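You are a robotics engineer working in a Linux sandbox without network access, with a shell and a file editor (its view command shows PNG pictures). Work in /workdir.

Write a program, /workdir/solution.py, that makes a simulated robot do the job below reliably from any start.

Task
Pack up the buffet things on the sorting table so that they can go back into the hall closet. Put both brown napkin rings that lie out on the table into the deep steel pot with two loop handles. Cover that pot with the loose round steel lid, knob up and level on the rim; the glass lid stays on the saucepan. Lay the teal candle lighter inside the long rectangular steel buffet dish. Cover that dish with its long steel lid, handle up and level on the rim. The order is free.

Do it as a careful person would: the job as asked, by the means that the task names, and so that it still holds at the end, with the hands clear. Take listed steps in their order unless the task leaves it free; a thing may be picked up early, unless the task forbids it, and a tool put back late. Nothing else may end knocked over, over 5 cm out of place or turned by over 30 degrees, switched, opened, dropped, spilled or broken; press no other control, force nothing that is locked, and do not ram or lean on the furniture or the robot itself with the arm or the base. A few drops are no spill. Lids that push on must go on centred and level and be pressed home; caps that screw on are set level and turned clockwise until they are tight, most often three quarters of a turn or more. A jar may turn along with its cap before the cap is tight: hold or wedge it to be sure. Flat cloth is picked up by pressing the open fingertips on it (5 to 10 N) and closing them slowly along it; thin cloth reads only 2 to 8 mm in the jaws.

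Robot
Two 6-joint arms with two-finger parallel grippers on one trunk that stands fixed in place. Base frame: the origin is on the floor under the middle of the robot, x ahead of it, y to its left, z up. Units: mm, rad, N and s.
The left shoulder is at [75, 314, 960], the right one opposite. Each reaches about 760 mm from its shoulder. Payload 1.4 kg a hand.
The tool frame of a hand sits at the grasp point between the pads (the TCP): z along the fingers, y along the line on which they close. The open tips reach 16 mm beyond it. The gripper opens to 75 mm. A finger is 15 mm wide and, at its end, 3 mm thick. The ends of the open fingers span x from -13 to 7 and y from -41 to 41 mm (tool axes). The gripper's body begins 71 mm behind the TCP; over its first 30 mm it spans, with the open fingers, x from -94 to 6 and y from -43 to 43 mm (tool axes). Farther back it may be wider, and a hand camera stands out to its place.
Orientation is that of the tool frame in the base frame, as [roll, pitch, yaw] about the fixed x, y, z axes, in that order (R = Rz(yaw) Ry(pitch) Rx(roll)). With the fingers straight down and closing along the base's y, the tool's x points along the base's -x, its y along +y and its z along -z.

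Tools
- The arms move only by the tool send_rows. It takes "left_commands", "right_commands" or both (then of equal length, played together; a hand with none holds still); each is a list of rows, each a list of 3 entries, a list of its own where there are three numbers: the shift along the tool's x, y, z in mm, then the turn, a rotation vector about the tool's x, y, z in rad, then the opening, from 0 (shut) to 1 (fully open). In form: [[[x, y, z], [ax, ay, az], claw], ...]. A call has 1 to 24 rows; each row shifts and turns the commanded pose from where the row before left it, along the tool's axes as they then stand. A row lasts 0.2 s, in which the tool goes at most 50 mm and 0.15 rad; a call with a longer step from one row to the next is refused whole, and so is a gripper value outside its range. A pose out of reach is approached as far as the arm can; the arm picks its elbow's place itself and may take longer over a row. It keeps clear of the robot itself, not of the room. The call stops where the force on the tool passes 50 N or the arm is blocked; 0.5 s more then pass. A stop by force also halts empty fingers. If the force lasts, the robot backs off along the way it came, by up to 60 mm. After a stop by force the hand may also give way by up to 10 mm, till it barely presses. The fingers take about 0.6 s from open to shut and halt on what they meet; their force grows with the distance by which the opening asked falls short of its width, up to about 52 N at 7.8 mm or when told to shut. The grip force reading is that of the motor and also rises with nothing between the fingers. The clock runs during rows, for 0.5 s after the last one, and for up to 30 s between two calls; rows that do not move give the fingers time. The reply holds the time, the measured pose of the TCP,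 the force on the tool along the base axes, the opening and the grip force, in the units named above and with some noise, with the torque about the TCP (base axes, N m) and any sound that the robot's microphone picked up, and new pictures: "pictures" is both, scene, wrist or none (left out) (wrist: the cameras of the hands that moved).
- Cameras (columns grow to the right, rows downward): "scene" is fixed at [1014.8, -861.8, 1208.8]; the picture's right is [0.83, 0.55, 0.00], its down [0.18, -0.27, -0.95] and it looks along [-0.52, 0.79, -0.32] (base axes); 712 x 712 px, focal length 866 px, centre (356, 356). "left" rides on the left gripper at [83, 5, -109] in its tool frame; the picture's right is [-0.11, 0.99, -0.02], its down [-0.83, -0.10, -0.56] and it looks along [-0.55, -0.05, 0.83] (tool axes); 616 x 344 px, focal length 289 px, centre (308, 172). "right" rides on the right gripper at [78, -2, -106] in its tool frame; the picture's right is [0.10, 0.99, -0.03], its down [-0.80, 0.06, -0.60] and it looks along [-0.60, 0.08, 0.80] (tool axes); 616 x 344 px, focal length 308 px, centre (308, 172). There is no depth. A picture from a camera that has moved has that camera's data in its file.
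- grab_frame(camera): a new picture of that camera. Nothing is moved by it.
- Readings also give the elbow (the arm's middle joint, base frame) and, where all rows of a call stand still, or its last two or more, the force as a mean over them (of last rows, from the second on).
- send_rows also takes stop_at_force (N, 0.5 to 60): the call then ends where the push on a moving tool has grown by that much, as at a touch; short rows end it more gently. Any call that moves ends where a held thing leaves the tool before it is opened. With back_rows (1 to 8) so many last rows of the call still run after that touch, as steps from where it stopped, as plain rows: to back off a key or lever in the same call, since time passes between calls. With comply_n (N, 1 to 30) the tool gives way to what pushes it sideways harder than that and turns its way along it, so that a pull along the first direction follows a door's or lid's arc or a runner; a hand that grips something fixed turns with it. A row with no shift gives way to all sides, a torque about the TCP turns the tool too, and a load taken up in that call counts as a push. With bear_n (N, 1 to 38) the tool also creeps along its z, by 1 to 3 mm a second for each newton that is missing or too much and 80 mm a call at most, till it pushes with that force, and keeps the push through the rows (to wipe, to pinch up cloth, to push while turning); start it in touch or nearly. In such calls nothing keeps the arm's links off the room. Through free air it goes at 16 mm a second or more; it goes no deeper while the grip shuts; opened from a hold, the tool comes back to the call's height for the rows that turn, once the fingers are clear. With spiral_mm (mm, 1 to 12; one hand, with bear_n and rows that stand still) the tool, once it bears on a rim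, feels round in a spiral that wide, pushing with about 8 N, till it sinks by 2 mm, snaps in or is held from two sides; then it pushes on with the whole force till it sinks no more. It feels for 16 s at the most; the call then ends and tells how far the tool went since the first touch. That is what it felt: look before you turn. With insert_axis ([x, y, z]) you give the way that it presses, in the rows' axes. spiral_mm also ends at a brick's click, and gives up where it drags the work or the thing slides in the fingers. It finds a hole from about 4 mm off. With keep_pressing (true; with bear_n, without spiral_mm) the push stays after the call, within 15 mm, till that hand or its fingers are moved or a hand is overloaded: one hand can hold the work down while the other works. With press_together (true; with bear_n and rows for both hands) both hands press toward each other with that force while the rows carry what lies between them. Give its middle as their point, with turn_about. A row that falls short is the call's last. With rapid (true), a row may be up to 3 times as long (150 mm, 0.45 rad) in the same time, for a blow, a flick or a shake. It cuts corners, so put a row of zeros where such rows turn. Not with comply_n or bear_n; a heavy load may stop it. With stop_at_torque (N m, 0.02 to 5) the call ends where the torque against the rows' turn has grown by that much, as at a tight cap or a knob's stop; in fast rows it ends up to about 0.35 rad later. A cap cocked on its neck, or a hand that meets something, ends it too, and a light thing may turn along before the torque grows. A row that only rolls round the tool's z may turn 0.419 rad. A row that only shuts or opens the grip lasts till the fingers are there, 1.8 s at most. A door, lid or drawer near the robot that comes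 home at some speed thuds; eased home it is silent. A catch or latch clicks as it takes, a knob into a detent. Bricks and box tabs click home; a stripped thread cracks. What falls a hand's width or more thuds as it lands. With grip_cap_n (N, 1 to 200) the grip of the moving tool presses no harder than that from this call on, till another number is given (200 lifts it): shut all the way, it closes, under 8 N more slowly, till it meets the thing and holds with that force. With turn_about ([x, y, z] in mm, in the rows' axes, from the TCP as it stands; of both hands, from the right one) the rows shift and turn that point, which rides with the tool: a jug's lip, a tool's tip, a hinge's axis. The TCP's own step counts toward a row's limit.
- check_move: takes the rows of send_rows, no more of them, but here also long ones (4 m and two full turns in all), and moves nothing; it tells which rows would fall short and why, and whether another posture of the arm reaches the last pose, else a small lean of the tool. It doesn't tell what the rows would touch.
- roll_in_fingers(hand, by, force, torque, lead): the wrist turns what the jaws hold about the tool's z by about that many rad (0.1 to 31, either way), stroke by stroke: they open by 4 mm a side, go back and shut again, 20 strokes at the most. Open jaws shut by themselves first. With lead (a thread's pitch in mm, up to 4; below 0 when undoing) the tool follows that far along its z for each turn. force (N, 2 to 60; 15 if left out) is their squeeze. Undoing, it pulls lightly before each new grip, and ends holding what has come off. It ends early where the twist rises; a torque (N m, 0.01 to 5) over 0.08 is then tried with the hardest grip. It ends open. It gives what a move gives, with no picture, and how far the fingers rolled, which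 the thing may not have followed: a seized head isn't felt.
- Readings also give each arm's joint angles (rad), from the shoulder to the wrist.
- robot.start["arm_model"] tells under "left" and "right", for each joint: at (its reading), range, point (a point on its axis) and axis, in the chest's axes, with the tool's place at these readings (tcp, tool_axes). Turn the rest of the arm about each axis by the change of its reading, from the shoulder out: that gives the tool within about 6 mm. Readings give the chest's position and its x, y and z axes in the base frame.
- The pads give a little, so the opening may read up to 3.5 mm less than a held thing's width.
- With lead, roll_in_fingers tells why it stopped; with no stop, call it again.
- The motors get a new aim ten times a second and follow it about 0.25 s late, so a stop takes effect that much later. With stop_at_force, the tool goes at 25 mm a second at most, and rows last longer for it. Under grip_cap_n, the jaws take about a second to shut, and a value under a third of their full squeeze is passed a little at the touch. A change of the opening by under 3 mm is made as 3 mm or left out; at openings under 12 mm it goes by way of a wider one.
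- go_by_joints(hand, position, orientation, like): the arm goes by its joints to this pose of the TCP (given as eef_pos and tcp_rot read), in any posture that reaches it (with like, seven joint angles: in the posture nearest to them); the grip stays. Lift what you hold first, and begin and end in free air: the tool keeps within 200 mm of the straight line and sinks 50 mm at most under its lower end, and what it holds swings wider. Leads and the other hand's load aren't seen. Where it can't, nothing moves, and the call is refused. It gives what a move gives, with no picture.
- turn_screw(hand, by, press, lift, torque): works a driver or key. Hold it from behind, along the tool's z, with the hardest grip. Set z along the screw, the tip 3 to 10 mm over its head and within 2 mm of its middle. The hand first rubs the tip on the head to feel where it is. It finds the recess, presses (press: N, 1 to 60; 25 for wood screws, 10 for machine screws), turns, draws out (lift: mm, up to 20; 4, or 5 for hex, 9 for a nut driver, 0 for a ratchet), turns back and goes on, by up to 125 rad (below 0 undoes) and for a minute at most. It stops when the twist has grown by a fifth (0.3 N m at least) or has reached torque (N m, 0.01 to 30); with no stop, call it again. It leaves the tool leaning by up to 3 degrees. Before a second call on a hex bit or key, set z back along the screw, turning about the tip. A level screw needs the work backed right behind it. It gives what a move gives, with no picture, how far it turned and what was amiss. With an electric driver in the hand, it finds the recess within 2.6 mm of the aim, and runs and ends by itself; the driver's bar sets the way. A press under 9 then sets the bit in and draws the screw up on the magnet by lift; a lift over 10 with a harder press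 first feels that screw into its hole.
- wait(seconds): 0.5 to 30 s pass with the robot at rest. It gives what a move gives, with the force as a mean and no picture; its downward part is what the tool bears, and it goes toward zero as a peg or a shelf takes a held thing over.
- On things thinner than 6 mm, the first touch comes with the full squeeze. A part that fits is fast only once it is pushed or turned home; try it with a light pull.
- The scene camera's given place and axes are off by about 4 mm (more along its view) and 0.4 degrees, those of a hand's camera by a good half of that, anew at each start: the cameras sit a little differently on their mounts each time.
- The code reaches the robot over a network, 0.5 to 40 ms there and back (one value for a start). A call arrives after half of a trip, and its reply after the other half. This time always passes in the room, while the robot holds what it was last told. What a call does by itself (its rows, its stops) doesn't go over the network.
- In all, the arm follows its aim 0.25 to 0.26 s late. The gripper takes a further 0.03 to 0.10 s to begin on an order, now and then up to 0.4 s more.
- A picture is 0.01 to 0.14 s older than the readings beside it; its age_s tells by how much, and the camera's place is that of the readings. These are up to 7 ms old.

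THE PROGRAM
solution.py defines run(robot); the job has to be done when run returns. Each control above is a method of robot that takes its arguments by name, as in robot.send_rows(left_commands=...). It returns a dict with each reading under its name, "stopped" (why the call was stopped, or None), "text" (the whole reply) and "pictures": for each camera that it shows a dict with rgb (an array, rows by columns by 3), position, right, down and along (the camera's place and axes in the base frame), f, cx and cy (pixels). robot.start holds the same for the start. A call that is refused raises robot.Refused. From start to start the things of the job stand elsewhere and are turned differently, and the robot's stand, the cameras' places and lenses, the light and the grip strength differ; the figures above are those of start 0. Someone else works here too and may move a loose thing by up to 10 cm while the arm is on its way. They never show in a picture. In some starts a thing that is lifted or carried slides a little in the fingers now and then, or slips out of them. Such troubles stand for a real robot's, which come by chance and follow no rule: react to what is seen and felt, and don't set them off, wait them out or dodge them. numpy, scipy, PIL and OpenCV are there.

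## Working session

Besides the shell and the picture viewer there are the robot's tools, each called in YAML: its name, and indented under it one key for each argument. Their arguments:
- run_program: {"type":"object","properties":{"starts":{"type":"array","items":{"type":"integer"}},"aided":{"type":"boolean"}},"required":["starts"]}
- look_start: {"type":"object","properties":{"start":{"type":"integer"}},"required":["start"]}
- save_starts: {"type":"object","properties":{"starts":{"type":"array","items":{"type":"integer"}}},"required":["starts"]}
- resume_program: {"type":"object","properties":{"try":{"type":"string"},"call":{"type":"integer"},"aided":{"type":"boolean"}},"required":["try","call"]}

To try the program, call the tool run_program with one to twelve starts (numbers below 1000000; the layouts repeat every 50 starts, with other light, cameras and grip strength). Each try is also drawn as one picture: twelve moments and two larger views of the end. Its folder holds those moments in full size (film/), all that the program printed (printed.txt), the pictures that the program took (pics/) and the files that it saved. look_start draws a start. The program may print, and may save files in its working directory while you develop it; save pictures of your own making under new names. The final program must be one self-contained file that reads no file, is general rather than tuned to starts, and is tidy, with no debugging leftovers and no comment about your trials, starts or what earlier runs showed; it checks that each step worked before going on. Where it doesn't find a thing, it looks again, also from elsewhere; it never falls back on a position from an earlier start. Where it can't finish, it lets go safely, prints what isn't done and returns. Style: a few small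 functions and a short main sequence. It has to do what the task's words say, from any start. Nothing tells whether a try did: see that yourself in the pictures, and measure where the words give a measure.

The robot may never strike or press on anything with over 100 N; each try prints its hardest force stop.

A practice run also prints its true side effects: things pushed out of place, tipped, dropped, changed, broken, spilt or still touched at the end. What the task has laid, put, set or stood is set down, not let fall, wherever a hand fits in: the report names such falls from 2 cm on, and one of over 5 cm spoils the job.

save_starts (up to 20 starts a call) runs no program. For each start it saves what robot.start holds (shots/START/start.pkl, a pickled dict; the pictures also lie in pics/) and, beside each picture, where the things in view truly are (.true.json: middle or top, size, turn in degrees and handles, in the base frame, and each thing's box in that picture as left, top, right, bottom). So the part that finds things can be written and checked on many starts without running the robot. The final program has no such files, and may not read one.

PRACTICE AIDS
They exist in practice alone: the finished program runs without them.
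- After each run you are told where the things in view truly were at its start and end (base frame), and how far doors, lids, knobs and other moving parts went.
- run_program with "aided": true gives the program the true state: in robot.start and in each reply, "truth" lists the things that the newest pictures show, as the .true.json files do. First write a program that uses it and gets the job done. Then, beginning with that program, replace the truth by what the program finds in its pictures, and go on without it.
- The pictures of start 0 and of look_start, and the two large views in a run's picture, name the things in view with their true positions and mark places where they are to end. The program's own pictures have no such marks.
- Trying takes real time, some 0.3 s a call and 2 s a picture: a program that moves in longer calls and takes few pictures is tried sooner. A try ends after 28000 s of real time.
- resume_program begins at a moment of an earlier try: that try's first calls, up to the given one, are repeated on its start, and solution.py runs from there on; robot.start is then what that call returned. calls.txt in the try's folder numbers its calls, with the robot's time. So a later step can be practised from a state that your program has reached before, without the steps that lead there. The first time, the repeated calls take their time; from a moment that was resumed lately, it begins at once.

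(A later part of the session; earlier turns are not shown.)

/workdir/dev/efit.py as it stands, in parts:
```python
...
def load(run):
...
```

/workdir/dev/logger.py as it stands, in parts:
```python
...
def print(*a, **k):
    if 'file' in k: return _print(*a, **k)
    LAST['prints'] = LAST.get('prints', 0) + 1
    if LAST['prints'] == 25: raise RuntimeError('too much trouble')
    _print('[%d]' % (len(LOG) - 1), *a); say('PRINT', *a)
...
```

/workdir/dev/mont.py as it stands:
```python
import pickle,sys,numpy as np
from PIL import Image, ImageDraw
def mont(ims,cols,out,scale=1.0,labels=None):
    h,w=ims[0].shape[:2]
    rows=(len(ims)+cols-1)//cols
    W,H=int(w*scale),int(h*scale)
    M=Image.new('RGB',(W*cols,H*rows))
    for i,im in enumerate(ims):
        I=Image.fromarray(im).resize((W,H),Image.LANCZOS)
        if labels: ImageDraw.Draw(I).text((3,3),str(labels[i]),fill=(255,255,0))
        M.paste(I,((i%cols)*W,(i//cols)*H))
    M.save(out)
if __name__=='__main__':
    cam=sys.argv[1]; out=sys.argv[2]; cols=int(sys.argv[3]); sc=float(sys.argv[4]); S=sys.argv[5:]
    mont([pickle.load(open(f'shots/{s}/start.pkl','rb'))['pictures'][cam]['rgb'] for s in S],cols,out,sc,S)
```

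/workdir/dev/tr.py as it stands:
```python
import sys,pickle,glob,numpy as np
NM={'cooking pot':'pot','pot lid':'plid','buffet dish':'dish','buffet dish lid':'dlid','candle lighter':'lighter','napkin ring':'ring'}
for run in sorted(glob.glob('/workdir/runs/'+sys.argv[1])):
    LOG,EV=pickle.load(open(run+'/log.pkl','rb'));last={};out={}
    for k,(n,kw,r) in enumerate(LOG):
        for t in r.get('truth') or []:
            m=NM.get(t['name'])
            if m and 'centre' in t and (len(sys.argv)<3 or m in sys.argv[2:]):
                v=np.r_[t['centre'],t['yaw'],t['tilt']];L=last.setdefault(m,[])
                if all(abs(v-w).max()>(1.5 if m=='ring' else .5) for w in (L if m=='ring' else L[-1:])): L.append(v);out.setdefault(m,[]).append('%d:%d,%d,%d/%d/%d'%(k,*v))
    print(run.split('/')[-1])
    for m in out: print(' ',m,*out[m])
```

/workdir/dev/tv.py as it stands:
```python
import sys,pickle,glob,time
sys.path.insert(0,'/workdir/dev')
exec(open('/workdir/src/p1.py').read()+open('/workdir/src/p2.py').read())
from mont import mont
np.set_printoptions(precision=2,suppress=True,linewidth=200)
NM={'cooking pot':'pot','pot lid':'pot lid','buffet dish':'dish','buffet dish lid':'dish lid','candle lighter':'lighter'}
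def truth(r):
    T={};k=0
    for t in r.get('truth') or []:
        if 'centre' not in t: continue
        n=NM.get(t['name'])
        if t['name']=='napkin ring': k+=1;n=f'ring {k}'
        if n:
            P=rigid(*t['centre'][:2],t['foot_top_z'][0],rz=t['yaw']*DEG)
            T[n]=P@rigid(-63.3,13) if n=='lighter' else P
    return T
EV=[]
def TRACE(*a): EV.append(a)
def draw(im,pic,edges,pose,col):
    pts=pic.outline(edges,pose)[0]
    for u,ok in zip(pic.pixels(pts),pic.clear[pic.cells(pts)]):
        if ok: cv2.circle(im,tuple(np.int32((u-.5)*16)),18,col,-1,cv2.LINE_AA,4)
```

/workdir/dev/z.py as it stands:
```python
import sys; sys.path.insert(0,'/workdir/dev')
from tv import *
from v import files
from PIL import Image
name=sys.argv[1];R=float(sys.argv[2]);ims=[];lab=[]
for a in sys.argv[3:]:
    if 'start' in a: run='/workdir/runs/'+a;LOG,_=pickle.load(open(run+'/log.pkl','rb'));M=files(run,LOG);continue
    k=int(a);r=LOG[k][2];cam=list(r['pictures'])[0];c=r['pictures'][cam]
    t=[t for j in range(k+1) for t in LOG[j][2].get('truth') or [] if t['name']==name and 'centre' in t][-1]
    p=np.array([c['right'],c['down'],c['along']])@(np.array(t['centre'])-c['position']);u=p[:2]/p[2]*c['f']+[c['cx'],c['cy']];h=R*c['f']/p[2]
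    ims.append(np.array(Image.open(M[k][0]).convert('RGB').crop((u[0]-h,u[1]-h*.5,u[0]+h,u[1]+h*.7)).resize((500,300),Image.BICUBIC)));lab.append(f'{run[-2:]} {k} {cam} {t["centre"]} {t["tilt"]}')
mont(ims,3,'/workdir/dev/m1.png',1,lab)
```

```bash
cd /workdir && awk '{print substr($0,1,150)}' runs/009_start57/trace.txt | grep -E "PRINT|find|better . dish|LOOK dish |right dish like" | grep -v "dish lid" | head -30; echo; awk '{print substr($0,1,190)}' runs/009_start61/trace.txt | awk -F'[][ ]' '$2>=63 && $2<=73' | grep -v chk; python dev/tr.py '009_start61' ring; grep -h "placed.* lid" runs/009_*/trace.txt | grep -v -E " -?0\.[0-9 ]\]"
```

```text
[22 28s] find pot lid scene 0.87 [560.72 473.04 800.  ]
[25 58s] find lighter right 0.86 [ 458.69 -221.46  795.11]
[38 86s] find ring 1 left 0.78 [497.75 270.71 789.2 ]
[42 94s] find pot scene 0.73 [535.05  90.92 788.68]
[45 98s] find ring 2 scene 0.72 [438.43 205.22 789.45]
[54 112s] find dish right 0.64 [661.44 -73.08 788.87]
[56 116s]    see right dish like 0.26 surprise 2.0 step [-26.2  14.3  -1.1   0.1   0.1  -0.5]
[59 125s]    see right dish like 0.30 surprise 12.3 step [-52.4 -17.6  11.1   0.5  -0.2   0.5]
[59 125s] LOOK dish False  true-est [-122.4  -31.9    6.6] yaw -2.0 tilt 0/0.0
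[59 125s] find dish right 0.61 [632.49 -95.36 788.88]
[62 132s]    see right dish like 0.32 surprise 8.6 step [ 53.9 -12.4   4.6  -0.5   0.3  -1.3]
[62 132s] LOOK dish False  true-est [-93.5  -9.6   6.6] yaw -2.7 tilt 0/0.0
[62 132s] find dish scene 0.61 [ 538.68 -108.98  788.88]
[64 135s]    see right dish like 0.22 surprise 1.3 step [13.3  3.7  2.6  0.6 -0.5  1.9]
[64 135s] LOOK dish False  true-est [0.3 4.  6.6] yaw -0.3 tilt 0/0.0
[69 142s] find dish right 0.54 [ 588.33 -110.72  788.99]
[71 146s]    see right dish like 0.27 surprise 3.4 step [-31.7   8.    3.7   0.2  -0.3   0.3]
[71 146s] LOOK dish False  true-est [-49.3   5.7   6.5] yaw -3.2 tilt 0/0.0
[93 172s] find dish scene 0.75 [ 538.65 -109.27  788.99]
[95 185s]    see right dish like 0.44 surprise 4.5 step [43.5 -5.7  1.7 -0.2 -1.   2.6]
[95 185s] LOOK dish False  true-est [0.4 4.3 6.5] yaw -0.2 tilt 0/0.0
[134 248s] find dish scene 0.74 [ 538.49 -109.38  790.31]
[136 262s]    see right dish like 0.34 surprise 1.8 step [17.9 -6.2 -3.6 -0.2  0.2  3.3]
[136 262s] LOOK dish False  true-est [0.5 4.4 5.2] yaw -0.1 tilt 0/0.0
[152 291s] PRINT ring 1: the ring 2 has moved
[215 395s] PRINT ring 2: the pot has moved
[282 502s] find dish scene 0.75 [ 543.32 -111.91  792.77]
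[284 512s]    see right dish like 0.38 surprise 1.0 step [-5.   5.   0.5 -0.4 -0.3  1.2]
[284 512s] LOOK dish False  true-est [-4.3  6.9  2.7] yaw -0.6 tilt 0/0.0
[284 512s] find dish right 0.45 [574.32 -78.57 792.77]

[63 115s] sent left [457.0, 197.4, 819.1] lag [-3.3  1.4 -9.4] [ 0.2  0.7  1.2 -1.2 -0.4 -0. ] F [0.7, -1.0, 4.6] open 37.8 
[63 115s]   miss [ 0.9 -0.9  3.8] [-0.1 -0.2 -0.6  0.7 -0.   0. ] of 23
[65 115s]    see left ring 1 like 0.73 surprise 1.5 step [-2.2  0.1  1.1 -0.1 -0.1 -0. ]
[65 115s] LOOK ring 1 True  true-est [ 1.2 -1.  -1.7] yaw 15.3 tilt 0/0.0
[66 117s] sent left [456.9, 197.3, 817.3] lag [-3.2  1.5 -7.6] [ 0.2  0.7  0.7 -0.6 -0.3  0.1] F [-0.4, -0.8, 2.9] open 7.2 
[67 118s] sent left [455.9, 198.5, 846.1] lag [ 2.3 -0.7  8.9] [ 0.  -1.4  0.2 -0.2 -0.1  0.2] F [-1.9, 1.1, -1.7] open 7.2 
[67 118s]   miss [-1.3  1.3 -6.1] [ 0.2  1.1 -0.2  0.2 -0.2 -0.1] of 35
[70 118s]    see left ring 1 like 0.83 surprise 2.1 step [ 0.8  2.1  4.1 -3.3 -6.7 -0. ]
[70 118s]    see right pot like 0.63 surprise 0.8 step [ 0.   0.3 -2.   0.1  0.3 -0.1]
[70 118s]    see scene pot like 0.62 surprise 0.1 step [ 0.1  0.2 -0.   0.  -0.1  0.1]
[70 118s] LOOK pot True  true-est [ 1.4 -0.3 -1.7] yaw 0.5 tilt 0/0.0
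[70 118s] LOOK ring 1 True  true-est [ 4.6 -0.7 -5. ] yaw 29.0 tilt 1/7.9
[70 118s] transfer ring 1 4.0
[70 118s] route left 4.0
[71 122s] sent left [406.7, 162.8, 963.9] lag [ 0. -0.  0.] [0. 0. 0. 0. 0. 0.] F [2.5, -0.2, -0.7] open 0.0 stopped in row 7 (left hand): the held thing left the tool; the commanded pose is
[71 122s] PRINT ring 1: the ring 1 is not between the fingers
[72 124s] sent left [407.2, 163.3, 998.8] lag [ 0.3 -0.8 -1.7] [-0.1  0.5 -0.3  0.2  0.1  0.1] F [-4.8, 2.8, -2.8] open 0.0 
[72 124s]   miss [ 0.1  0.6 -0.1] [ 0.1  0.  -0.   0.1 -0.1 -0.1] of 35
[72 124s] route left 0.4
[73 126s] sent left [300.7, 299.2, 1077.5] lag [-2.   0.1 -0.8] [ 0.3 -0.4  0.5 -0.  -0.5 -0.3] F [1.4, -1.7, 1.4] open 0.0 
[73 126s]   miss [-1.3 -0.3  1.1] [-0.2 -0.2 -0.1  0.3  0.2  0.1] of 188
009_start61
  ring 0:463,180,807/-77/0 0:541,290,807/170/0 66:468,180,808/-63/1 67:467,181,835/-63/1 71:453,174,816/-47/90 254:539,290,811/163/11 255:537,290,836/162/8 259:515,45,968/95/12 260:516,42,966/94/12 264:527,77,887/53/14 265:537,93,836/36/21 266:537,93,828/36/21 267:541,92,819/36/22 269:545,93,811/33/0
[178 313s] placed dish lid [-19.1 318.4  -1. ] tilt 0.1 yaw 178.5
[215 362s] placed dish lid [ 0.3 -0.2 64.5] tilt 0.9 yaw 179.7
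[264 434s] placed pot lid [  0.3  -0.9 121.3] tilt 2.1 yaw -116.5
[301 482s] placed pot lid [ -0.4  -0.4 122.3] tilt 0.4 yaw -105.2
[602 1027s] placed pot lid [ 14.4 384.9   1.1] tilt 0.1 yaw 120.2
[642 1081s] placed pot lid [  5.2  -0.2 121.4] tilt 2.4 yaw 71.0
[680 1130s] placed pot lid [  4.7   0.4 121.4] tilt 2.4 yaw 72.2
[721 1184s] placed pot lid [  5.1  -0.7 120.8] tilt 2.3 yaw 62.1
[760 1234s] placed pot lid [  4.4  -0.6 120.7] tilt 2.3 yaw 81.1
[176 306s] placed dish lid [ 39.8 369.2  -1. ] tilt 0.1 yaw -91.1
[212 359s] placed dish lid [ 0.1  0.3 64.1] tilt 0.5 yaw 0.3
[257 426s] placed pot lid [  0.3  -3.4 120. ] tilt 1.8 yaw -115.3
[297 482s] placed pot lid [ -2.8  -1.3 120.6] tilt 1.8 yaw -126.4
[335 536s] placed pot lid [ -0.2   0.1 121.5] tilt 2.0 yaw -137.0
[361 567s] placed dish lid [-0.2 -0.2 64.5] tilt 1.0 yaw 179.7
[410 639s] placed pot lid [  1.2  -1.1 121.9] tilt 2.1 yaw 139.3
[448 688s] placed pot lid [  1.5  -0.3 122.2] tilt 2.3 yaw 137.4
[486 736s] placed pot lid [  0.4  -0.5 121.7] tilt 2.0 yaw 141.0
```

```bash
cd /workdir && python dev/v.py 009_start57 56 59 64 95 136 284 009_start61 75-82 && python dev/tr.py '009_start5[479]' plid pot;python dev/tr.py '009_start61' plid pot
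```

```text
009_start54
  plid 0:497,427,835/-16/0 235:496,427,835/-16/0 236:494,426,867/-16/1 240:540,183,991/-106/2 241:542,178,990/-106/2 243:543,178,990/-106/1 245:558,135,981/-102/1 249:554,134,966/-102/6 250:556,132,981/-102/6 251:554,134,968/-102/6 252:555,133,961/-102/6 253:556,136,961/-102/6 254:556,133,956/-102/1 256:556,134,956/-102/2 277:556,133,956/-102/2 278:556,134,996/-102/2 285:554,134,972/-91/1 289:555,133,977/-91/6 290:557,133,961/-91/6 291:556,136,961/-91/6 292:555,134,957/-91/1 294:555,133,957/-91/0
  pot 0:555,134,870/19/0
009_start57
  plid 0:553,478,822/-147/0 617:550,476,852/-147/0 621:519,127,981/155/1 625:533,98,965/163/0 626:533,98,964/163/0 629:531,94,953/164/6 630:531,96,948/163/6 631:533,99,948/163/6 632:537,98,943/164/1 634:537,99,943/164/2 655:537,98,943/164/2 656:538,97,980/164/2 663:537,101,961/166/1 667:535,98,959/166/6 668:538,97,948/166/6 669:538,100,947/165/6 670:543,101,944/166/1 671:542,101,943/166/1 672:542,101,943/166/2 696:543,101,981/166/2 703:541,100,965/155/0 707:540,101,949/156/6 708:541,101,960/155/6 709:544,101,947/156/5 710:545,105,948/155/6 711:548,105,943/156/2 735:547,105,980/156/3 742:547,105,961/175/0 746:548,104,966/174/6 747:544,103,950/174/6 748:549,104,971/175/6 749:549,105,947/175/5 750:551,107,948/174/6 751:553,108,943/175/2
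  pot 0:531,96,857/1/0 631:531,97,857/1/0 632:537,98,857/0/0 656:536,98,857/0/0 670:542,102,857/0/0 696:541,102,857/0/0 709:542,102,857/0/0 710:543,103,857/0/0 711:547,106,857/-1/0 750:549,106,857/-2/0 751:553,108,857/-2/0
009_start59
  plid 0:554,316,823/-14/0 233:553,316,853/-14/0 237:555,53,991/-7/6 241:563,36,967/-14/5 245:564,33,961/-13/2 246:564,33,948/-14/2 247:567,35,948/-14/2 248:568,36,945/-13/3 249:567,37,946/-13/3 250:567,37,945/-13/3 271:567,36,945/-13/3 272:567,35,982/-13/2 273:567,35,983/-13/2 274:567,35,984/-13/2 279:564,31,966/-24/0 283:564,28,961/-24/5 284:561,26,961/-24/6 285:562,30,949/-24/5 286:566,30,953/-25/6 287:569,32,946/-24/2 289:568,31,945/-24/3 310:567,31,945/-24/2 311:567,31,985/-27/3 318:562,29,967/-37/1 322:563,29,959/-37/6 323:564,28,949/-37/6 324:564,31,949/-37/6 325:563,29,946/-37/1 326:562,29,946/-37/1 327:563,29,944/-37/2
  pot 0:563,30,858/-12/0 271:563,29,858/-12/0
009_start61
  plid 0:531,441,819/-17/0 382:530,441,819/-18/0 383:528,440,854/-18/0 387:500,128,986/-113/3 388:511,106,978/-121/2 392:530,58,967/-135/1 396:528,59,946/-135/6 397:530,58,954/-136/6 398:528,59,945/-136/6 399:531,61,945/-136/6 400:530,58,940/-136/2 424:530,57,940/-136/2 425:528,58,979/-137/3 432:529,61,958/-137/1 435:529,62,958/-137/1 436:528,57,960/-137/6 437:530,57,945/-138/6 438:530,61,944/-138/6 439:530,58,940/-138/2 462:530,59,940/-138/2 463:529,59,980/-138/3 470:531,61,960/-134/0 474:528,57,953/-133/6 475:530,57,945/-134/6 476:531,61,944/-134/6 477:530,59,940/-134/2 479:530,60,940/-134/2
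  pot 0:529,59,854/4/0 400:530,59,854/4/0 424:529,59,854/4/0 439:530,59,854/4/0 463:529,59,854/3/0 477:530,60,854/3/0
```

View /workdir/dev/m1.png

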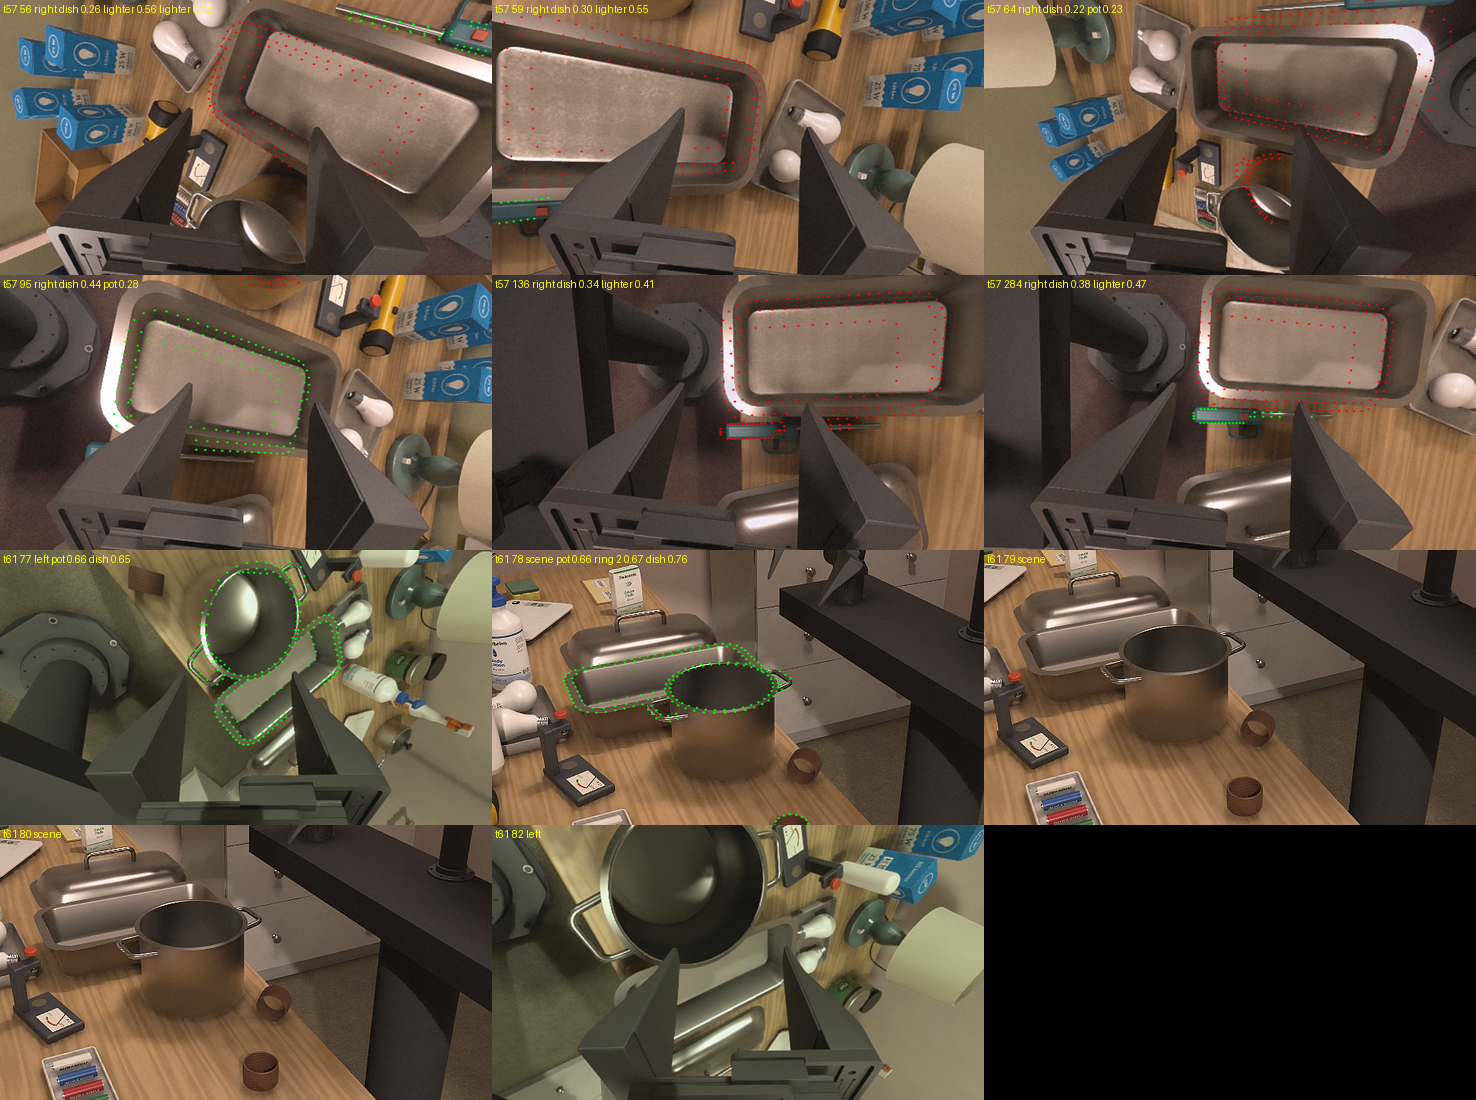

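```bash
cd /workdir && grep -E "see left pot lid|see right pot lid" runs/009_start57/trace.txt | cut -c1-60 | sed -n 3,16p; python dev/z.py "pot lid" 110 009_start54 264 301 009_start57 642 680 009_start59 257 335 009_start61 410 008_start53 516 009_start57 659; cat dev/e_lid.py | head -50
```

```text
[607 1034s]    see left pot lid like 0.86 surprise 1.3 step 
[607 1034s]    see right pot lid like 0.16 surprise 6.7 step
[610 1038s]    see left pot lid like 0.85 surprise 0.7 step 
[615 1042s]    see left pot lid like 0.72 surprise 0.2 step 
[620 1046s]    see left pot lid like 0.81 surprise 0.6 step 
[620 1046s]    see right pot lid like 0.17 surprise 8.2 step
[624 1052s]    see left pot lid like 0.62 surprise 0.7 step 
[624 1052s]    see right pot lid like 0.56 surprise 11.2 ste
[628 1055s]    see left pot lid like 0.59 surprise 0.6 step 
[628 1055s]    see right pot lid like 0.26 surprise 12.6 ste
[641 1081s]    see left pot lid like 0.75 surprise 3.5 step 
[647 1088s]    see left pot lid like 0.73 surprise 0.8 step 
[647 1088s]    see right pot lid like 0.19 surprise 6.9 step
[650 1092s]    see left pot lid like 0.60 surprise 1.2 step 

def run(robot):
    worker = Worker(robot); world = worker.world; name, hand, container = "pot lid", "left", "pot"; move = MOVES[name]
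    for h in SIDE:
        worker.follow(h, [inverse(h, rigid(-30, 0, 120) @ world.pose(h))[0], REST], 36)
    CHEAT(worker); face(worker, "right", "pot"); inspect(worker, hand, "pot"); inspect(worker, hand, name); CHEAT(worker); pick(worker, name)
    _, seat = worker.planner.transfer(name)
    def tool(off): return off @ world.pose(container) @ seat @ inv(world.pose(name)) @ world.pose(hand)
    worker.travel(hand, inverse(hand, tool(rigid(z=25)))[0], 25)
    worker.look(CAMERAS, container, name)
    def rel():
        T = LAST['T']; return np.round(T['pot lid'][0][0][:3, 3] - T['pot'][0][0][:3, 3]).astype(int).tolist(), T['pot lid'][0][1]
    for trial in "ABABABABCCC":
        p0 = LAST['T']['pot'][0][0][:3, 3].copy()
        centre = world.pose(container) @ seat
        frame = rigid(*centre[:3, 3], rz=world.posture(hand)[0])
        def tipped(side, height, tilt):
            return tool(frame @ rigid(0, side + 80, height + 4, rx=-tilt * DEG) @ rigid(0, -80, -4) @ inv(frame))
        notes = []
        if trial == "A":
            worker.reach(hand, tipped(-4, 12, 6), within=4); notes.append(rel())
            worker.reach(hand, tipped(-4, -2, 6)); notes.append(rel())
            worker.follow(hand, inverse(hand, np.array([tipped(3, -3, 6)]))[0], 3); notes.append(rel())
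            worker.follow(hand, inverse(hand, np.array([tipped(4, -3, 0)]))[0], 5); notes.append(rel())
            worker.set_claw(hand, 50)
        if trial == "B":
            worker.reach(hand, tipped(-3.5, 14, 0), within=4); notes.append(rel())
            worker.reach(hand, tipped(-3.5, 1, 0)); notes.append(rel())
            worker.set_claw(hand, 39); notes.append(rel())
            worker.follow(hand, [world.posture(hand) + [8.5 / 520, 0, 0, 0, 0, 0]], 1.5); notes.append(rel())
            worker.set_claw(hand, 56)
        if trial == "C":
            worker.reach(hand, tipped(0, 14, 0), within=4); notes.append(rel())
            worker.reach(hand, tipped(0, 3, 0)); notes.append(rel())
            r = robot.send_rows(left_commands=[[[0, 0, 0], [0, 0, 0], 0]] * 2, bear_n=4, spiral_mm=6, insert_axis=(-world.pose(hand)[2, :3]).tolist())
            world.read(r); notes.append(rel()); notes.append(r["stopped"]); say(r["text"])
            worker.set_claw(hand, 50); worker.aim[hand] = world.joints[hand]
        worker.picture("scene")
        moved = LAST['T']['pot'][0][0][:3, 3] - p0
        print(trial, *notes, '=>', rel(), 'pot', moved[:2])
        world.put(container, "table", rigid(*moved) @ world.pose(container), LYING * .01)
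        own = world.pose(name); own = rigid(*world.pose(container)[:3, 3] + rel()[0], rz=heading(own))
        worker.set_claw(hand, 0)
        world.put(name, hand, own, [2, 2, 2, 2 * DEG, 2 * DEG, 2 * DEG])
        worker.reach(hand, rigid(z=28) @ world.pose(hand), within=15)
        world.forget(container, LYING * [.06, .06, .1, .1, .1, .05])
        worker.look(["right", "scene"], container, name)
```

View /workdir/dev/m1.png

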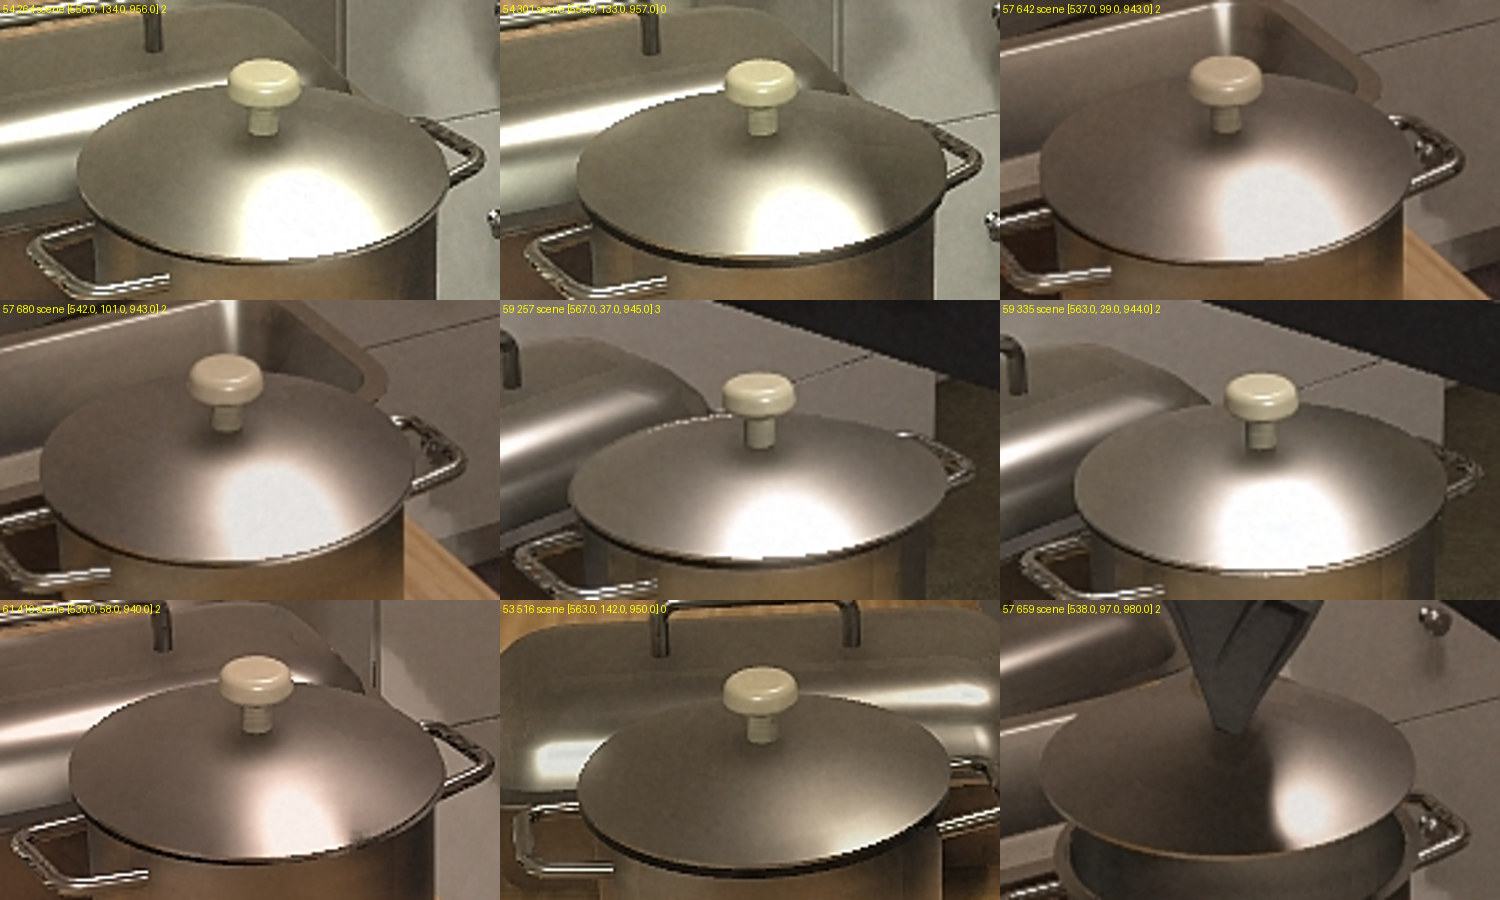

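```bash
cd /workdir && python - <<'E'
import json,glob,pickle
seen={}
for f in sorted(glob.glob('shots/*/pics/*.true.json')):
    d=json.load(open(f)); d=d if isinstance(d,list) else d.get('things',d)
    for t in d:
        if any(w in t['name'] for w in('pot','pan','lid','dish')):
            k=(t['name'],tuple(sorted(t)))
            seen.setdefault(k,[]).append({a:b for a,b in t.items() if a!='box'})
for k,v in seen.items(): print(len(v),v[0],{tuple(t.get('size',[])) for t in v})
LOG,_=pickle.load(open('runs/009_start54/log.pkl','rb'))
s={}
for n,kw,r in LOG:
    for t in r.get('truth') or []: s[t['name'],'centre' in t]=t
for k,t in s.items():
    if any(w in k[0] for w in('pot','pan','lid','dish')): print(t)
print({l for n,kw,r in LOG for l in r.get('text','').split('\n') if 'sound' in l or 'heard' in l})
E
```

```text
30 {'name': 'pot lid', 'centre': [552.0, 515.0, 823.0], 'size': [166.0, 166.0, 52.0], 'yaw': 128.0, 'tilt': 0, 'foot_top_z': [797.0, 849.0], 'handles': [[552.0, 515.0, 842.0]]} {(166.0, 166.0, 52.0)}
31 {'name': 'cooking pot', 'centre': [555.0, 147.0, 858.0], 'size': [229.0, 152.0, 122.0], 'yaw': 6.0, 'tilt': 0, 'foot_top_z': [797.0, 919.0]} {(229.0, 152.0, 122.0)}
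12 {'name': 'buffet dish', 'top': [604.0, -58.0, 800.0], 'size': [265.0, 116.0], 'yaw': 4.0} {(265.0, 116.0)}
15 {'name': 'buffet dish lid', 'centre': [596.0, -387.0, 835.0], 'size': [321.0, 172.0, 77.0], 'yaw': -166.0, 'tilt': 0, 'foot_top_z': [797.0, 873.0], 'handles': [[596.0, -387.0, 867.0]]} {(321.0, 172.0, 77.0)}
10 {'name': 'buffet dish', 'centre': [604.0, -58.0, 829.0], 'size': [325.0, 176.0, 65.0], 'yaw': 4.0, 'tilt': 0, 'foot_top_z': [797.0, 862.0], 'handles': [[449.0, -69.0, 862.0], [759.0, -47.0, 862.0]]} {(325.0, 176.0, 65.0)}
16 {'name': 'lid', 'centre': [645.0, -566.0, 926.0], 'size': [33.0, 33.0, 20.0], 'yaw': -89.0, 'tilt': 0, 'foot_top_z': [916.0, 936.0]} {(33.0, 33.0, 20.0)}
15 {'name': 'pot lid', 'centre': [552.0, 515.0, 823.0], 'size': [166.0, 166.0, 52.0], 'yaw': 128.0, 'tilt': 0, 'foot_top_z': [797.0, 849.0], 'handles': [[552.0, 515.0, 842.0]]} {(166.0, 166.0, 52.0)}
14 {'name': 'cooking pot', 'centre': [555.0, 147.0, 858.0], 'size': [229.0, 152.0, 122.0], 'yaw': 6.0, 'tilt': 0, 'foot_top_z': [797.0, 919.0]} {(229.0, 152.0, 122.0)}
30 {'name': 'buffet dish lid', 'centre': [596.0, -387.0, 835.0], 'size': [321.0, 172.0, 77.0], 'yaw': -166.0, 'tilt': 0, 'foot_top_z': [797.0, 873.0], 'handles': [[596.0, -387.0, 867.0]]} {(321.0, 172.0, 77.0)}
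35 {'name': 'buffet dish', 'centre': [604.0, -58.0, 829.0], 'size': [325.0, 176.0, 65.0], 'yaw': 4.0, 'tilt': 0, 'foot_top_z': [797.0, 862.0], 'handles': [[449.0, -69.0, 862.0], [759.0, -47.0, 862.0]]} {(325.0, 176.0, 65.0)}
8 {'name': 'lid', 'centre': [645.0, -566.0, 926.0], 'size': [33.0, 33.0, 20.0], 'yaw': -89.0, 'tilt': 0, 'foot_top_z': [916.0, 936.0]} {(33.0, 33.0, 20.0)}
{'name': 'pot lid', 'centre': [555.0, 133.0, 957.0], 'size': [166.0, 166.0, 52.0], 'yaw': -91.0, 'tilt': 0, 'foot_top_z': [931.0, 983.0], 'handles': [[555.0, 133.0, 976.0]]}
{'name': 'cooking pot', 'centre': [555.0, 134.0, 870.0], 'size': [229.0, 152.0, 122.0], 'yaw': 19.0, 'tilt': 0, 'foot_top_z': [809.0, 931.0]}
{'name': 'buffet dish lid', 'centre': [612.0, -50.0, 912.0], 'size': [321.0, 172.0, 77.0], 'yaw': 6.0, 'tilt': 0, 'foot_top_z': [874.0, 951.0], 'handles': [[612.0, -50.0, 944.0]]}
{'name': 'buffet dish', 'centre': [614.0, -49.0, 841.0], 'size': [325.0, 176.0, 65.0], 'yaw': 6.0, 'tilt': 0, 'foot_top_z': [809.0, 874.0], 'handles': [[459.0, -65.0, 874.0], [768.0, -32.0, 874.0]]}
{'name': 'lid', 'centre': [604.0, 590.0, 938.0], 'size': [33.0, 33.0, 20.0], 'yaw': -28.0, 'tilt': 0, 'foot_top_z': [928.0, 948.0]}
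{'name': 'buffet dish', 'top': [614.0, -49.0, 812.0], 'size': [265.0, 116.0], 'yaw': 6.0}
{'name': 'stock pot', 'top': [555.0, 134.0, 813.0], 'size': [109.0, 109.0], 'yaw': 19.0}
set()
```

```bash
cd /workdir && awk '{print substr($0,1,150)}' runs/009_start57/trace.txt | awk -F'[][ ]' '$2>=22 && $2<=56' | grep -E "see|find|LOOK|better"; python - <<'E'
import pickle,glob,numpy as np
np.set_printoptions(precision=1,suppress=True,linewidth=200)
for run in sorted(glob.glob('runs/009*')):
    try: S=[s for s in pickle.load(open(run+'/story.pkl','rb')) if s[0]=='look']
    except: continue
    for s in (S[:12] if run.endswith('57') else [])+[S[-1]]:
        w=s[4];sl=w['slot'];d=np.sqrt(np.diag(w['doubt']))
        print(run[-2:],s[1],*[(w['state'][sl[h]]*57.3) for h in('left','right')],d[sl['right']]*57.3,w['state'][sl['right camera']]*[1,1,1,57,57,57],w['state'][0].round(1))
E
```

```text
[22 28s] find pot lid scene 0.87 [560.72 473.04 800.  ]
[24 58s]    see left pot lid like 0.88 surprise 1.1 step [10.9  1.2  3.3 -1.8 -1.7 -1.3]
[24 58s] LOOK pot lid True  true-est [ 2.5  6.3 -1.5] yaw -86.3 tilt 0/0.0
[25 58s]    see scene pot lid like 0.87 surprise 1.0 step [-5.  -6.8 -0.8  0.1  0.2  0.2]
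[25 58s] LOOK pot lid True  true-est [-2.7  6.3  0.9] yaw -86.4 tilt 0/0.0
[25 58s] find lighter right 0.86 [ 458.69 -221.46  795.11]
[28 67s]    see right lighter like 0.64 surprise 6.5 step [-23.2  14.  -36.    0.2   4.4  -1.3]
[28 67s] LOOK lighter True  true-est [-37.8 -12.2   4.8] yaw 0.3 tilt 0/0.0
[29 67s]    see scene lighter like 0.23 surprise 33.3 step [ 49.4 -54.8  11.5  -0.1  -0.8  -1. ]
[29 67s] LOOK lighter False  true-est [-37.8 -12.2   4.8] yaw 0.3 tilt 0/0.0
[29 67s] find dish lid right 0.78 [ 601.95 -441.01  791.2 ]
[32 75s]    see right dish lid like 0.47 surprise 1.3 step [16.   0.3 -7.2  0.7 -1.  -4.4]
[32 75s] LOOK dish lid True  true-est [-77.5  47.9   5.7] yaw 5.4 tilt 0/0.0
[33 75s]    see scene dish lid like 0.30 surprise 9.4 step [ 29.9 -17.5  -6.2  -0.3  -0.   -0.4]
[33 75s] better scene dish lid 0.23 0.6 86.18475993183993
[33 75s]    see scene dish lid like 0.61 surprise 0.5 step [ 4.   6.5  3.5 -0.1 -0.   0.2]
[36 83s]    see right dish lid like 0.44 surprise 14.0 step [ 32.2 -10.8  17.5  -0.9  -3.1  -2.5]
[36 83s] better right dish lid 0.44 0.53 40.008222529397706
[36 83s]    see right dish lid like 0.52 surprise 0.9 step [-1.   0.6  4.  -0.1 -1.2  0. ]
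[38 86s]    see right dish lid like 0.45 surprise 10.1 step [-8.2 -2.5 -7.9 -0.1  0.7  0.2]
[38 86s] better right lighter 0.48 0.6 24.515490312742635
[38 86s]    see right lighter like 0.69 surprise 0.0 step [ 0.2  0.5  0.3  0.  -0.  -0.3]
[38 86s] find ring 1 left 0.78 [497.75 270.71 789.2 ]
[41 94s]    see left ring 1 like 0.68 surprise 0.7 step [  3.2   2.8 -12.9  -0.    0.3   0.2]
[41 94s] LOOK ring 1 True  true-est [-1.   6.2  6.6] yaw -21.8 tilt 0/0.0
[42 94s]    see scene ring 1 like 0.60 surprise 1.0 step [ 8.6 12.9 11.8 -0.  -0.   0. ]
[42 94s] LOOK ring 1 True  true-est [-2.7  7.   6.9] yaw -21.8 tilt 0/0.0
[42 94s] find pot scene 0.73 [535.05  90.92 788.68]
[44 98s]    see left pot like 0.66 surprise 1.1 step [-6.6 -7.1  4.5 -0.3 -0.4 -1.1]
[44 98s] LOOK pot True  true-est [3.3 9.4 6.6] yaw 1.6 tilt 0/0.0
[45 98s]    see scene pot like 0.69 surprise 2.2 step [ 5.2  3.4 -0.9  0.  -0.   0.9]
[45 98s] better scene ring 1 0.6 0.67 3.8831446007771295
[45 98s] LOOK pot True  true-est [1.3 4.3 6.6] yaw 1.0 tilt 0/0.0
[45 98s] find ring 2 scene 0.72 [438.43 205.22 789.45]
[47 102s]    see left ring 2 like 0.75 surprise 2.9 step [ -5.9   6.4 -26.9   0.   -0.1  -0. ]
[47 102s] LOOK ring 2 True  true-est [2.2 4.1 6.4] yaw -50.2 tilt 0/0.0
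[48 102s]    see scene ring 2 like 0.61 surprise 1.9 step [ 1.7  2.5  2.6 -0.   0.   0. ]
[48 102s] LOOK ring 2 True  true-est [3.  8.  6.1] yaw -50.2 tilt 0/0.0
[48 102s] find dish lid right 0.67 [ 614.93 -418.39  789.35]
[51 110s]    see right dish lid like 0.53 surprise 10.2 step [ 62.1 -25.8  -0.1   0.1  -0.9  -1. ]
[51 110s] LOOK dish lid True  true-est [-44.9  18.    6.7] yaw 1.4 tilt 0/0.0
[52 110s]    see scene dish lid like 0.36 surprise 9.0 step [  2.4 -22.6  -2.3  -0.2   0.    1. ]
[52 110s] better scene dish lid 0.32 0.6 47.24494054192113
[52 110s]    see scene dish lid like 0.62 surprise 0.0 step [-0.1 -0.1 -0.1  0.  -0.   0. ]
[54 112s]    see right dish lid like 0.43 surprise 49.7 step [ 53.1 -18.7   7.   -1.   -2.6   0. ]
[54 112s] LOOK dish lid False  true-est [-0.9  1.6  6.6] yaw 0.9 tilt 0/0.0
[54 112s] find dish right 0.64 [661.44 -73.08 788.87]
[56 116s]    see right dish like 0.26 surprise 2.0 step [-26.2  14.3  -1.1   0.1   0.1  -0.5]
[56 116s] better right lighter 0.46 0.6 36.98501374951873
[56 116s]    see right lighter like 0.73 surprise 0.0 step [-0.3 -0.2 -1.   0.1  0.   0. ]
54 301 [-0.1  0.1 -0.2  1.8  0.1  0.5] [-0.1  0.2 -0.3  1.5  0.2  1.6] [0.2 0.4 0.7 0.5 0.3 0.3] [-1.6  2.4 -2.1 -0.2 -0.3 -0.1] 11.9
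57 24 [0. 0. 0. 0. 0. 0.] [0. 0. 0. 0. 0. 0.] [1.  1.5 1.5 2.  2.  3.5] [0. 0. 0. 0. 0. 0.] 0.0
57 25 [-0.   0.4  0.2  0.6 -1.   1.9] [-0. -0. -0. -0. -0. -0.] [1.  1.5 1.5 2.  2.  3.5] [-0. -0. -0. -0. -0. -0.] -2.4
57 28 [-0.3  1.  -0.   0.  -1.1  2. ] [-0. -0. -0. -0. -0. -0.] [1.  1.5 1.5 2.  2.  3.5] [-0. -0. -0. -0. -0. -0.] -4.9
57 29 [-0.3  1.2  0.3 -0.2 -1.2  1.5] [-0.1 -2.2 -1.5  0.2 -2.5  0.1] [1.  1.2 1.3 1.7 1.6 3.2] [-0.1  0.1 -1.8  0.  -0.  -0. ] -8.8
57 32 [-0.3  1.2  0.3 -0.2 -1.2  1.5] [-0.1 -2.2 -1.5  0.2 -2.5  0.1] [1.  1.2 1.3 1.7 1.6 3.2] [-0.1  0.1 -1.8  0.  -0.  -0. ] -8.8
57 33 [-0.2  1.2  0.4 -0.2 -1.2  1.4] [-0.2 -2.6 -1.8  0.3 -1.5 -0.2] [0.9 1.  1.2 1.2 1.  2.1] [ 0.1  0.2 -1.9  0.  -0.  -0. ] -10.2
57 36 [-0.2  1.3  0.4 -0.3 -1.2  1.5] [-0.2 -2.7 -1.8  0.4 -1.5 -0.1] [0.9 1.  1.2 1.2 1.  2.1] [ 0.1  0.2 -1.9  0.  -0.  -0. ] -10.3
57 38 [-0.2  1.3  0.5 -0.4 -1.2  1.4] [-0.3 -2.7 -1.8  0.8 -0.9  1. ] [0.8 0.9 1.2 1.1 0.8 1.5] [ 0.   0.2 -2.1 -0.   0.   0. ] -10.8
57 41 [-0.2  1.3  0.5 -0.4 -1.2  1.4] [-0.3 -2.7 -1.8  0.7 -0.9  1. ] [0.8 0.9 1.1 1.1 0.8 1.5] [ 0.1  0.2 -2.  -0.   0.   0. ] -10.8
57 42 [-0.1  1.3  0.5 -0.3 -1.3  1.1] [-0.3 -2.7 -1.7  0.7 -0.9  1. ] [0.8 0.9 1.1 1.1 0.8 1.5] [ 0.1  0.2 -2.  -0.   0.   0. ] -11.1
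57 44 [-0.1  1.1  0.5 -0.2 -1.4  1. ] [-0.3 -2.6 -1.7  0.7 -0.9  1. ] [0.8 0.9 1.1 1.1 0.8 1.5] [ 0.1  0.2 -2.  -0.   0.   0. ] -11.3
57 45 [-0.1  1.1  0.5 -0.2 -1.2  1.3] [-0.3 -2.7 -1.8  0.8 -0.9  1. ] [0.8 0.9 1.1 1.1 0.8 1.5] [ 0.1  0.2 -2.  -0.   0.   0. ] -10.6
57 760 [ 0.1  0.5 -0.6  1.2 -0.7  2.5] [ 0.7 -5.5  1.3  2.1 -1.6 -1.5] [0.3 0.6 0.8 0.8 0.3 0.5] [ 0.5  0.2 -6.3 -0.1  0.1  0.1] -5.6
59 335 [-0.  -0.  -0.1  0.4  0.6 -0.5] [-0.8  0.3  0.1 -0.2  2.  -1.6] [0.2 0.3 0.6 0.5 0.2 0.3] [ 1.2  2.5  0.2 -0.1  0.1 -0. ] -3.3
61 486 [-0.4 -0.3  0.4  0.1  0.2 -1.7] [-0.1  0.4 -0.2  2.2 -0.5  0.4] [0.2 0.3 0.6 0.5 0.2 0.3] [ 0.4 -0.4 -1.   0.1 -0.1 -0.1] -7.1
```

```bash
cd /workdir && grep -h "see right lighter" runs/009_start5[49]/trace.txt runs/009_start61/trace.txt| cut -c1-120; python dev/v.py 009_start57 28 32 15 17 009_start54 28 009_start59 32
```

```text
[28 64s]    see right lighter like 0.88 surprise 0.3 step [ 9.  -0.9 -2.1  0.1  0.6  0.2]
[137 250s]    see right lighter like 0.78 surprise 6.0 step [-16.5  -1.2  -4.3  -0.2   0.6  -0.1]
[143 258s]    see right lighter like 0.65 surprise 0.2 step [ 0.9  1.5  0.1  0.   0.2 -0.3]
[146 263s]    see right lighter like 0.59 surprise 0.4 step [ 0.1  2.8  0.2  0.  -0.  -0.1]
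[150 266s]    see right lighter like 0.63 surprise 1.1 step [-4.   0.4  1.9  0.  -0.  -0.1]
[155 270s]    see right lighter like 0.61 surprise 0.5 step [-3.6  0.8  2.9  0.  -0.3  0. ]
[170 301s]    see right lighter like 0.85 surprise 0.6 step [ 7.6  3.3  1.5  0.1 -0.3  0.8]
[24 58s]    see right lighter like 0.85 surprise 1.0 step [19.7  9.1 -4.2  0.3 -0.1  0.6]
[136 247s]    see right lighter like 0.84 surprise 0.3 step [-3.  -0.3  0.7 -0.1  0.1  0.4]
[142 254s]    see right lighter like 0.79 surprise 0.3 step [-0.5 -0.9  0.9  0.   0.2 -0.6]
[145 259s]    see right lighter like 0.81 surprise 0.3 step [-2.1 -0.3 -0.4  0.   0.3  0.2]
[149 263s]    see right lighter like 0.74 surprise 0.2 step [-0.8 -0.1  1.   0.  -0.3  0.2]
[154 267s]    see right lighter like 0.63 surprise 0.1 step [ 1.1 -0.7  1.7  0.1 -0.9  0.4]
[158 272s]    see right lighter like 0.50 surprise 0.1 step [-0.7 -0.3  0.  -0.1 -0.2 -0.2]
[169 295s]    see right lighter like 0.78 surprise 0.1 step [ 1.   2.1  0.  -0.1 -0.1 -1.1]
[28 60s]    see right lighter like 0.82 surprise 0.9 step [-5.6 21.   6.9  1.2 -0.7 -0.5]
[283 454s]    see right lighter like 0.80 surprise 0.3 step [-1.   2.3  1.6  0.1 -0.1 -0. ]
[289 462s]    see right lighter like 0.83 surprise 0.6 step [ 1.3 -1.9 -2.  -0.1  0.2 -0.2]
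[292 467s]    see right lighter like 0.70 surprise 0.2 step [ 1.4  1.   0.5  0.  -0.1  0.3]
[296 470s]    see right lighter like 0.78 surprise 0.1 step [-0.7 -0.2 -0.9  0.   0.1  0.1]
[301 474s]    see right lighter like 0.77 surprise 0.3 step [-2.  -0.1  3.   0.4 -1.  -0.7]
[305 479s]    see right lighter like 0.72 surprise 0.2 step [-1.2 -0.7  0.5  0.3 -0.2  0.1]
[316 506s]    see right lighter like 0.86 surprise 0.4 step [-3.4 -6.3 -0.5  0.1  0.1  0.2]
```

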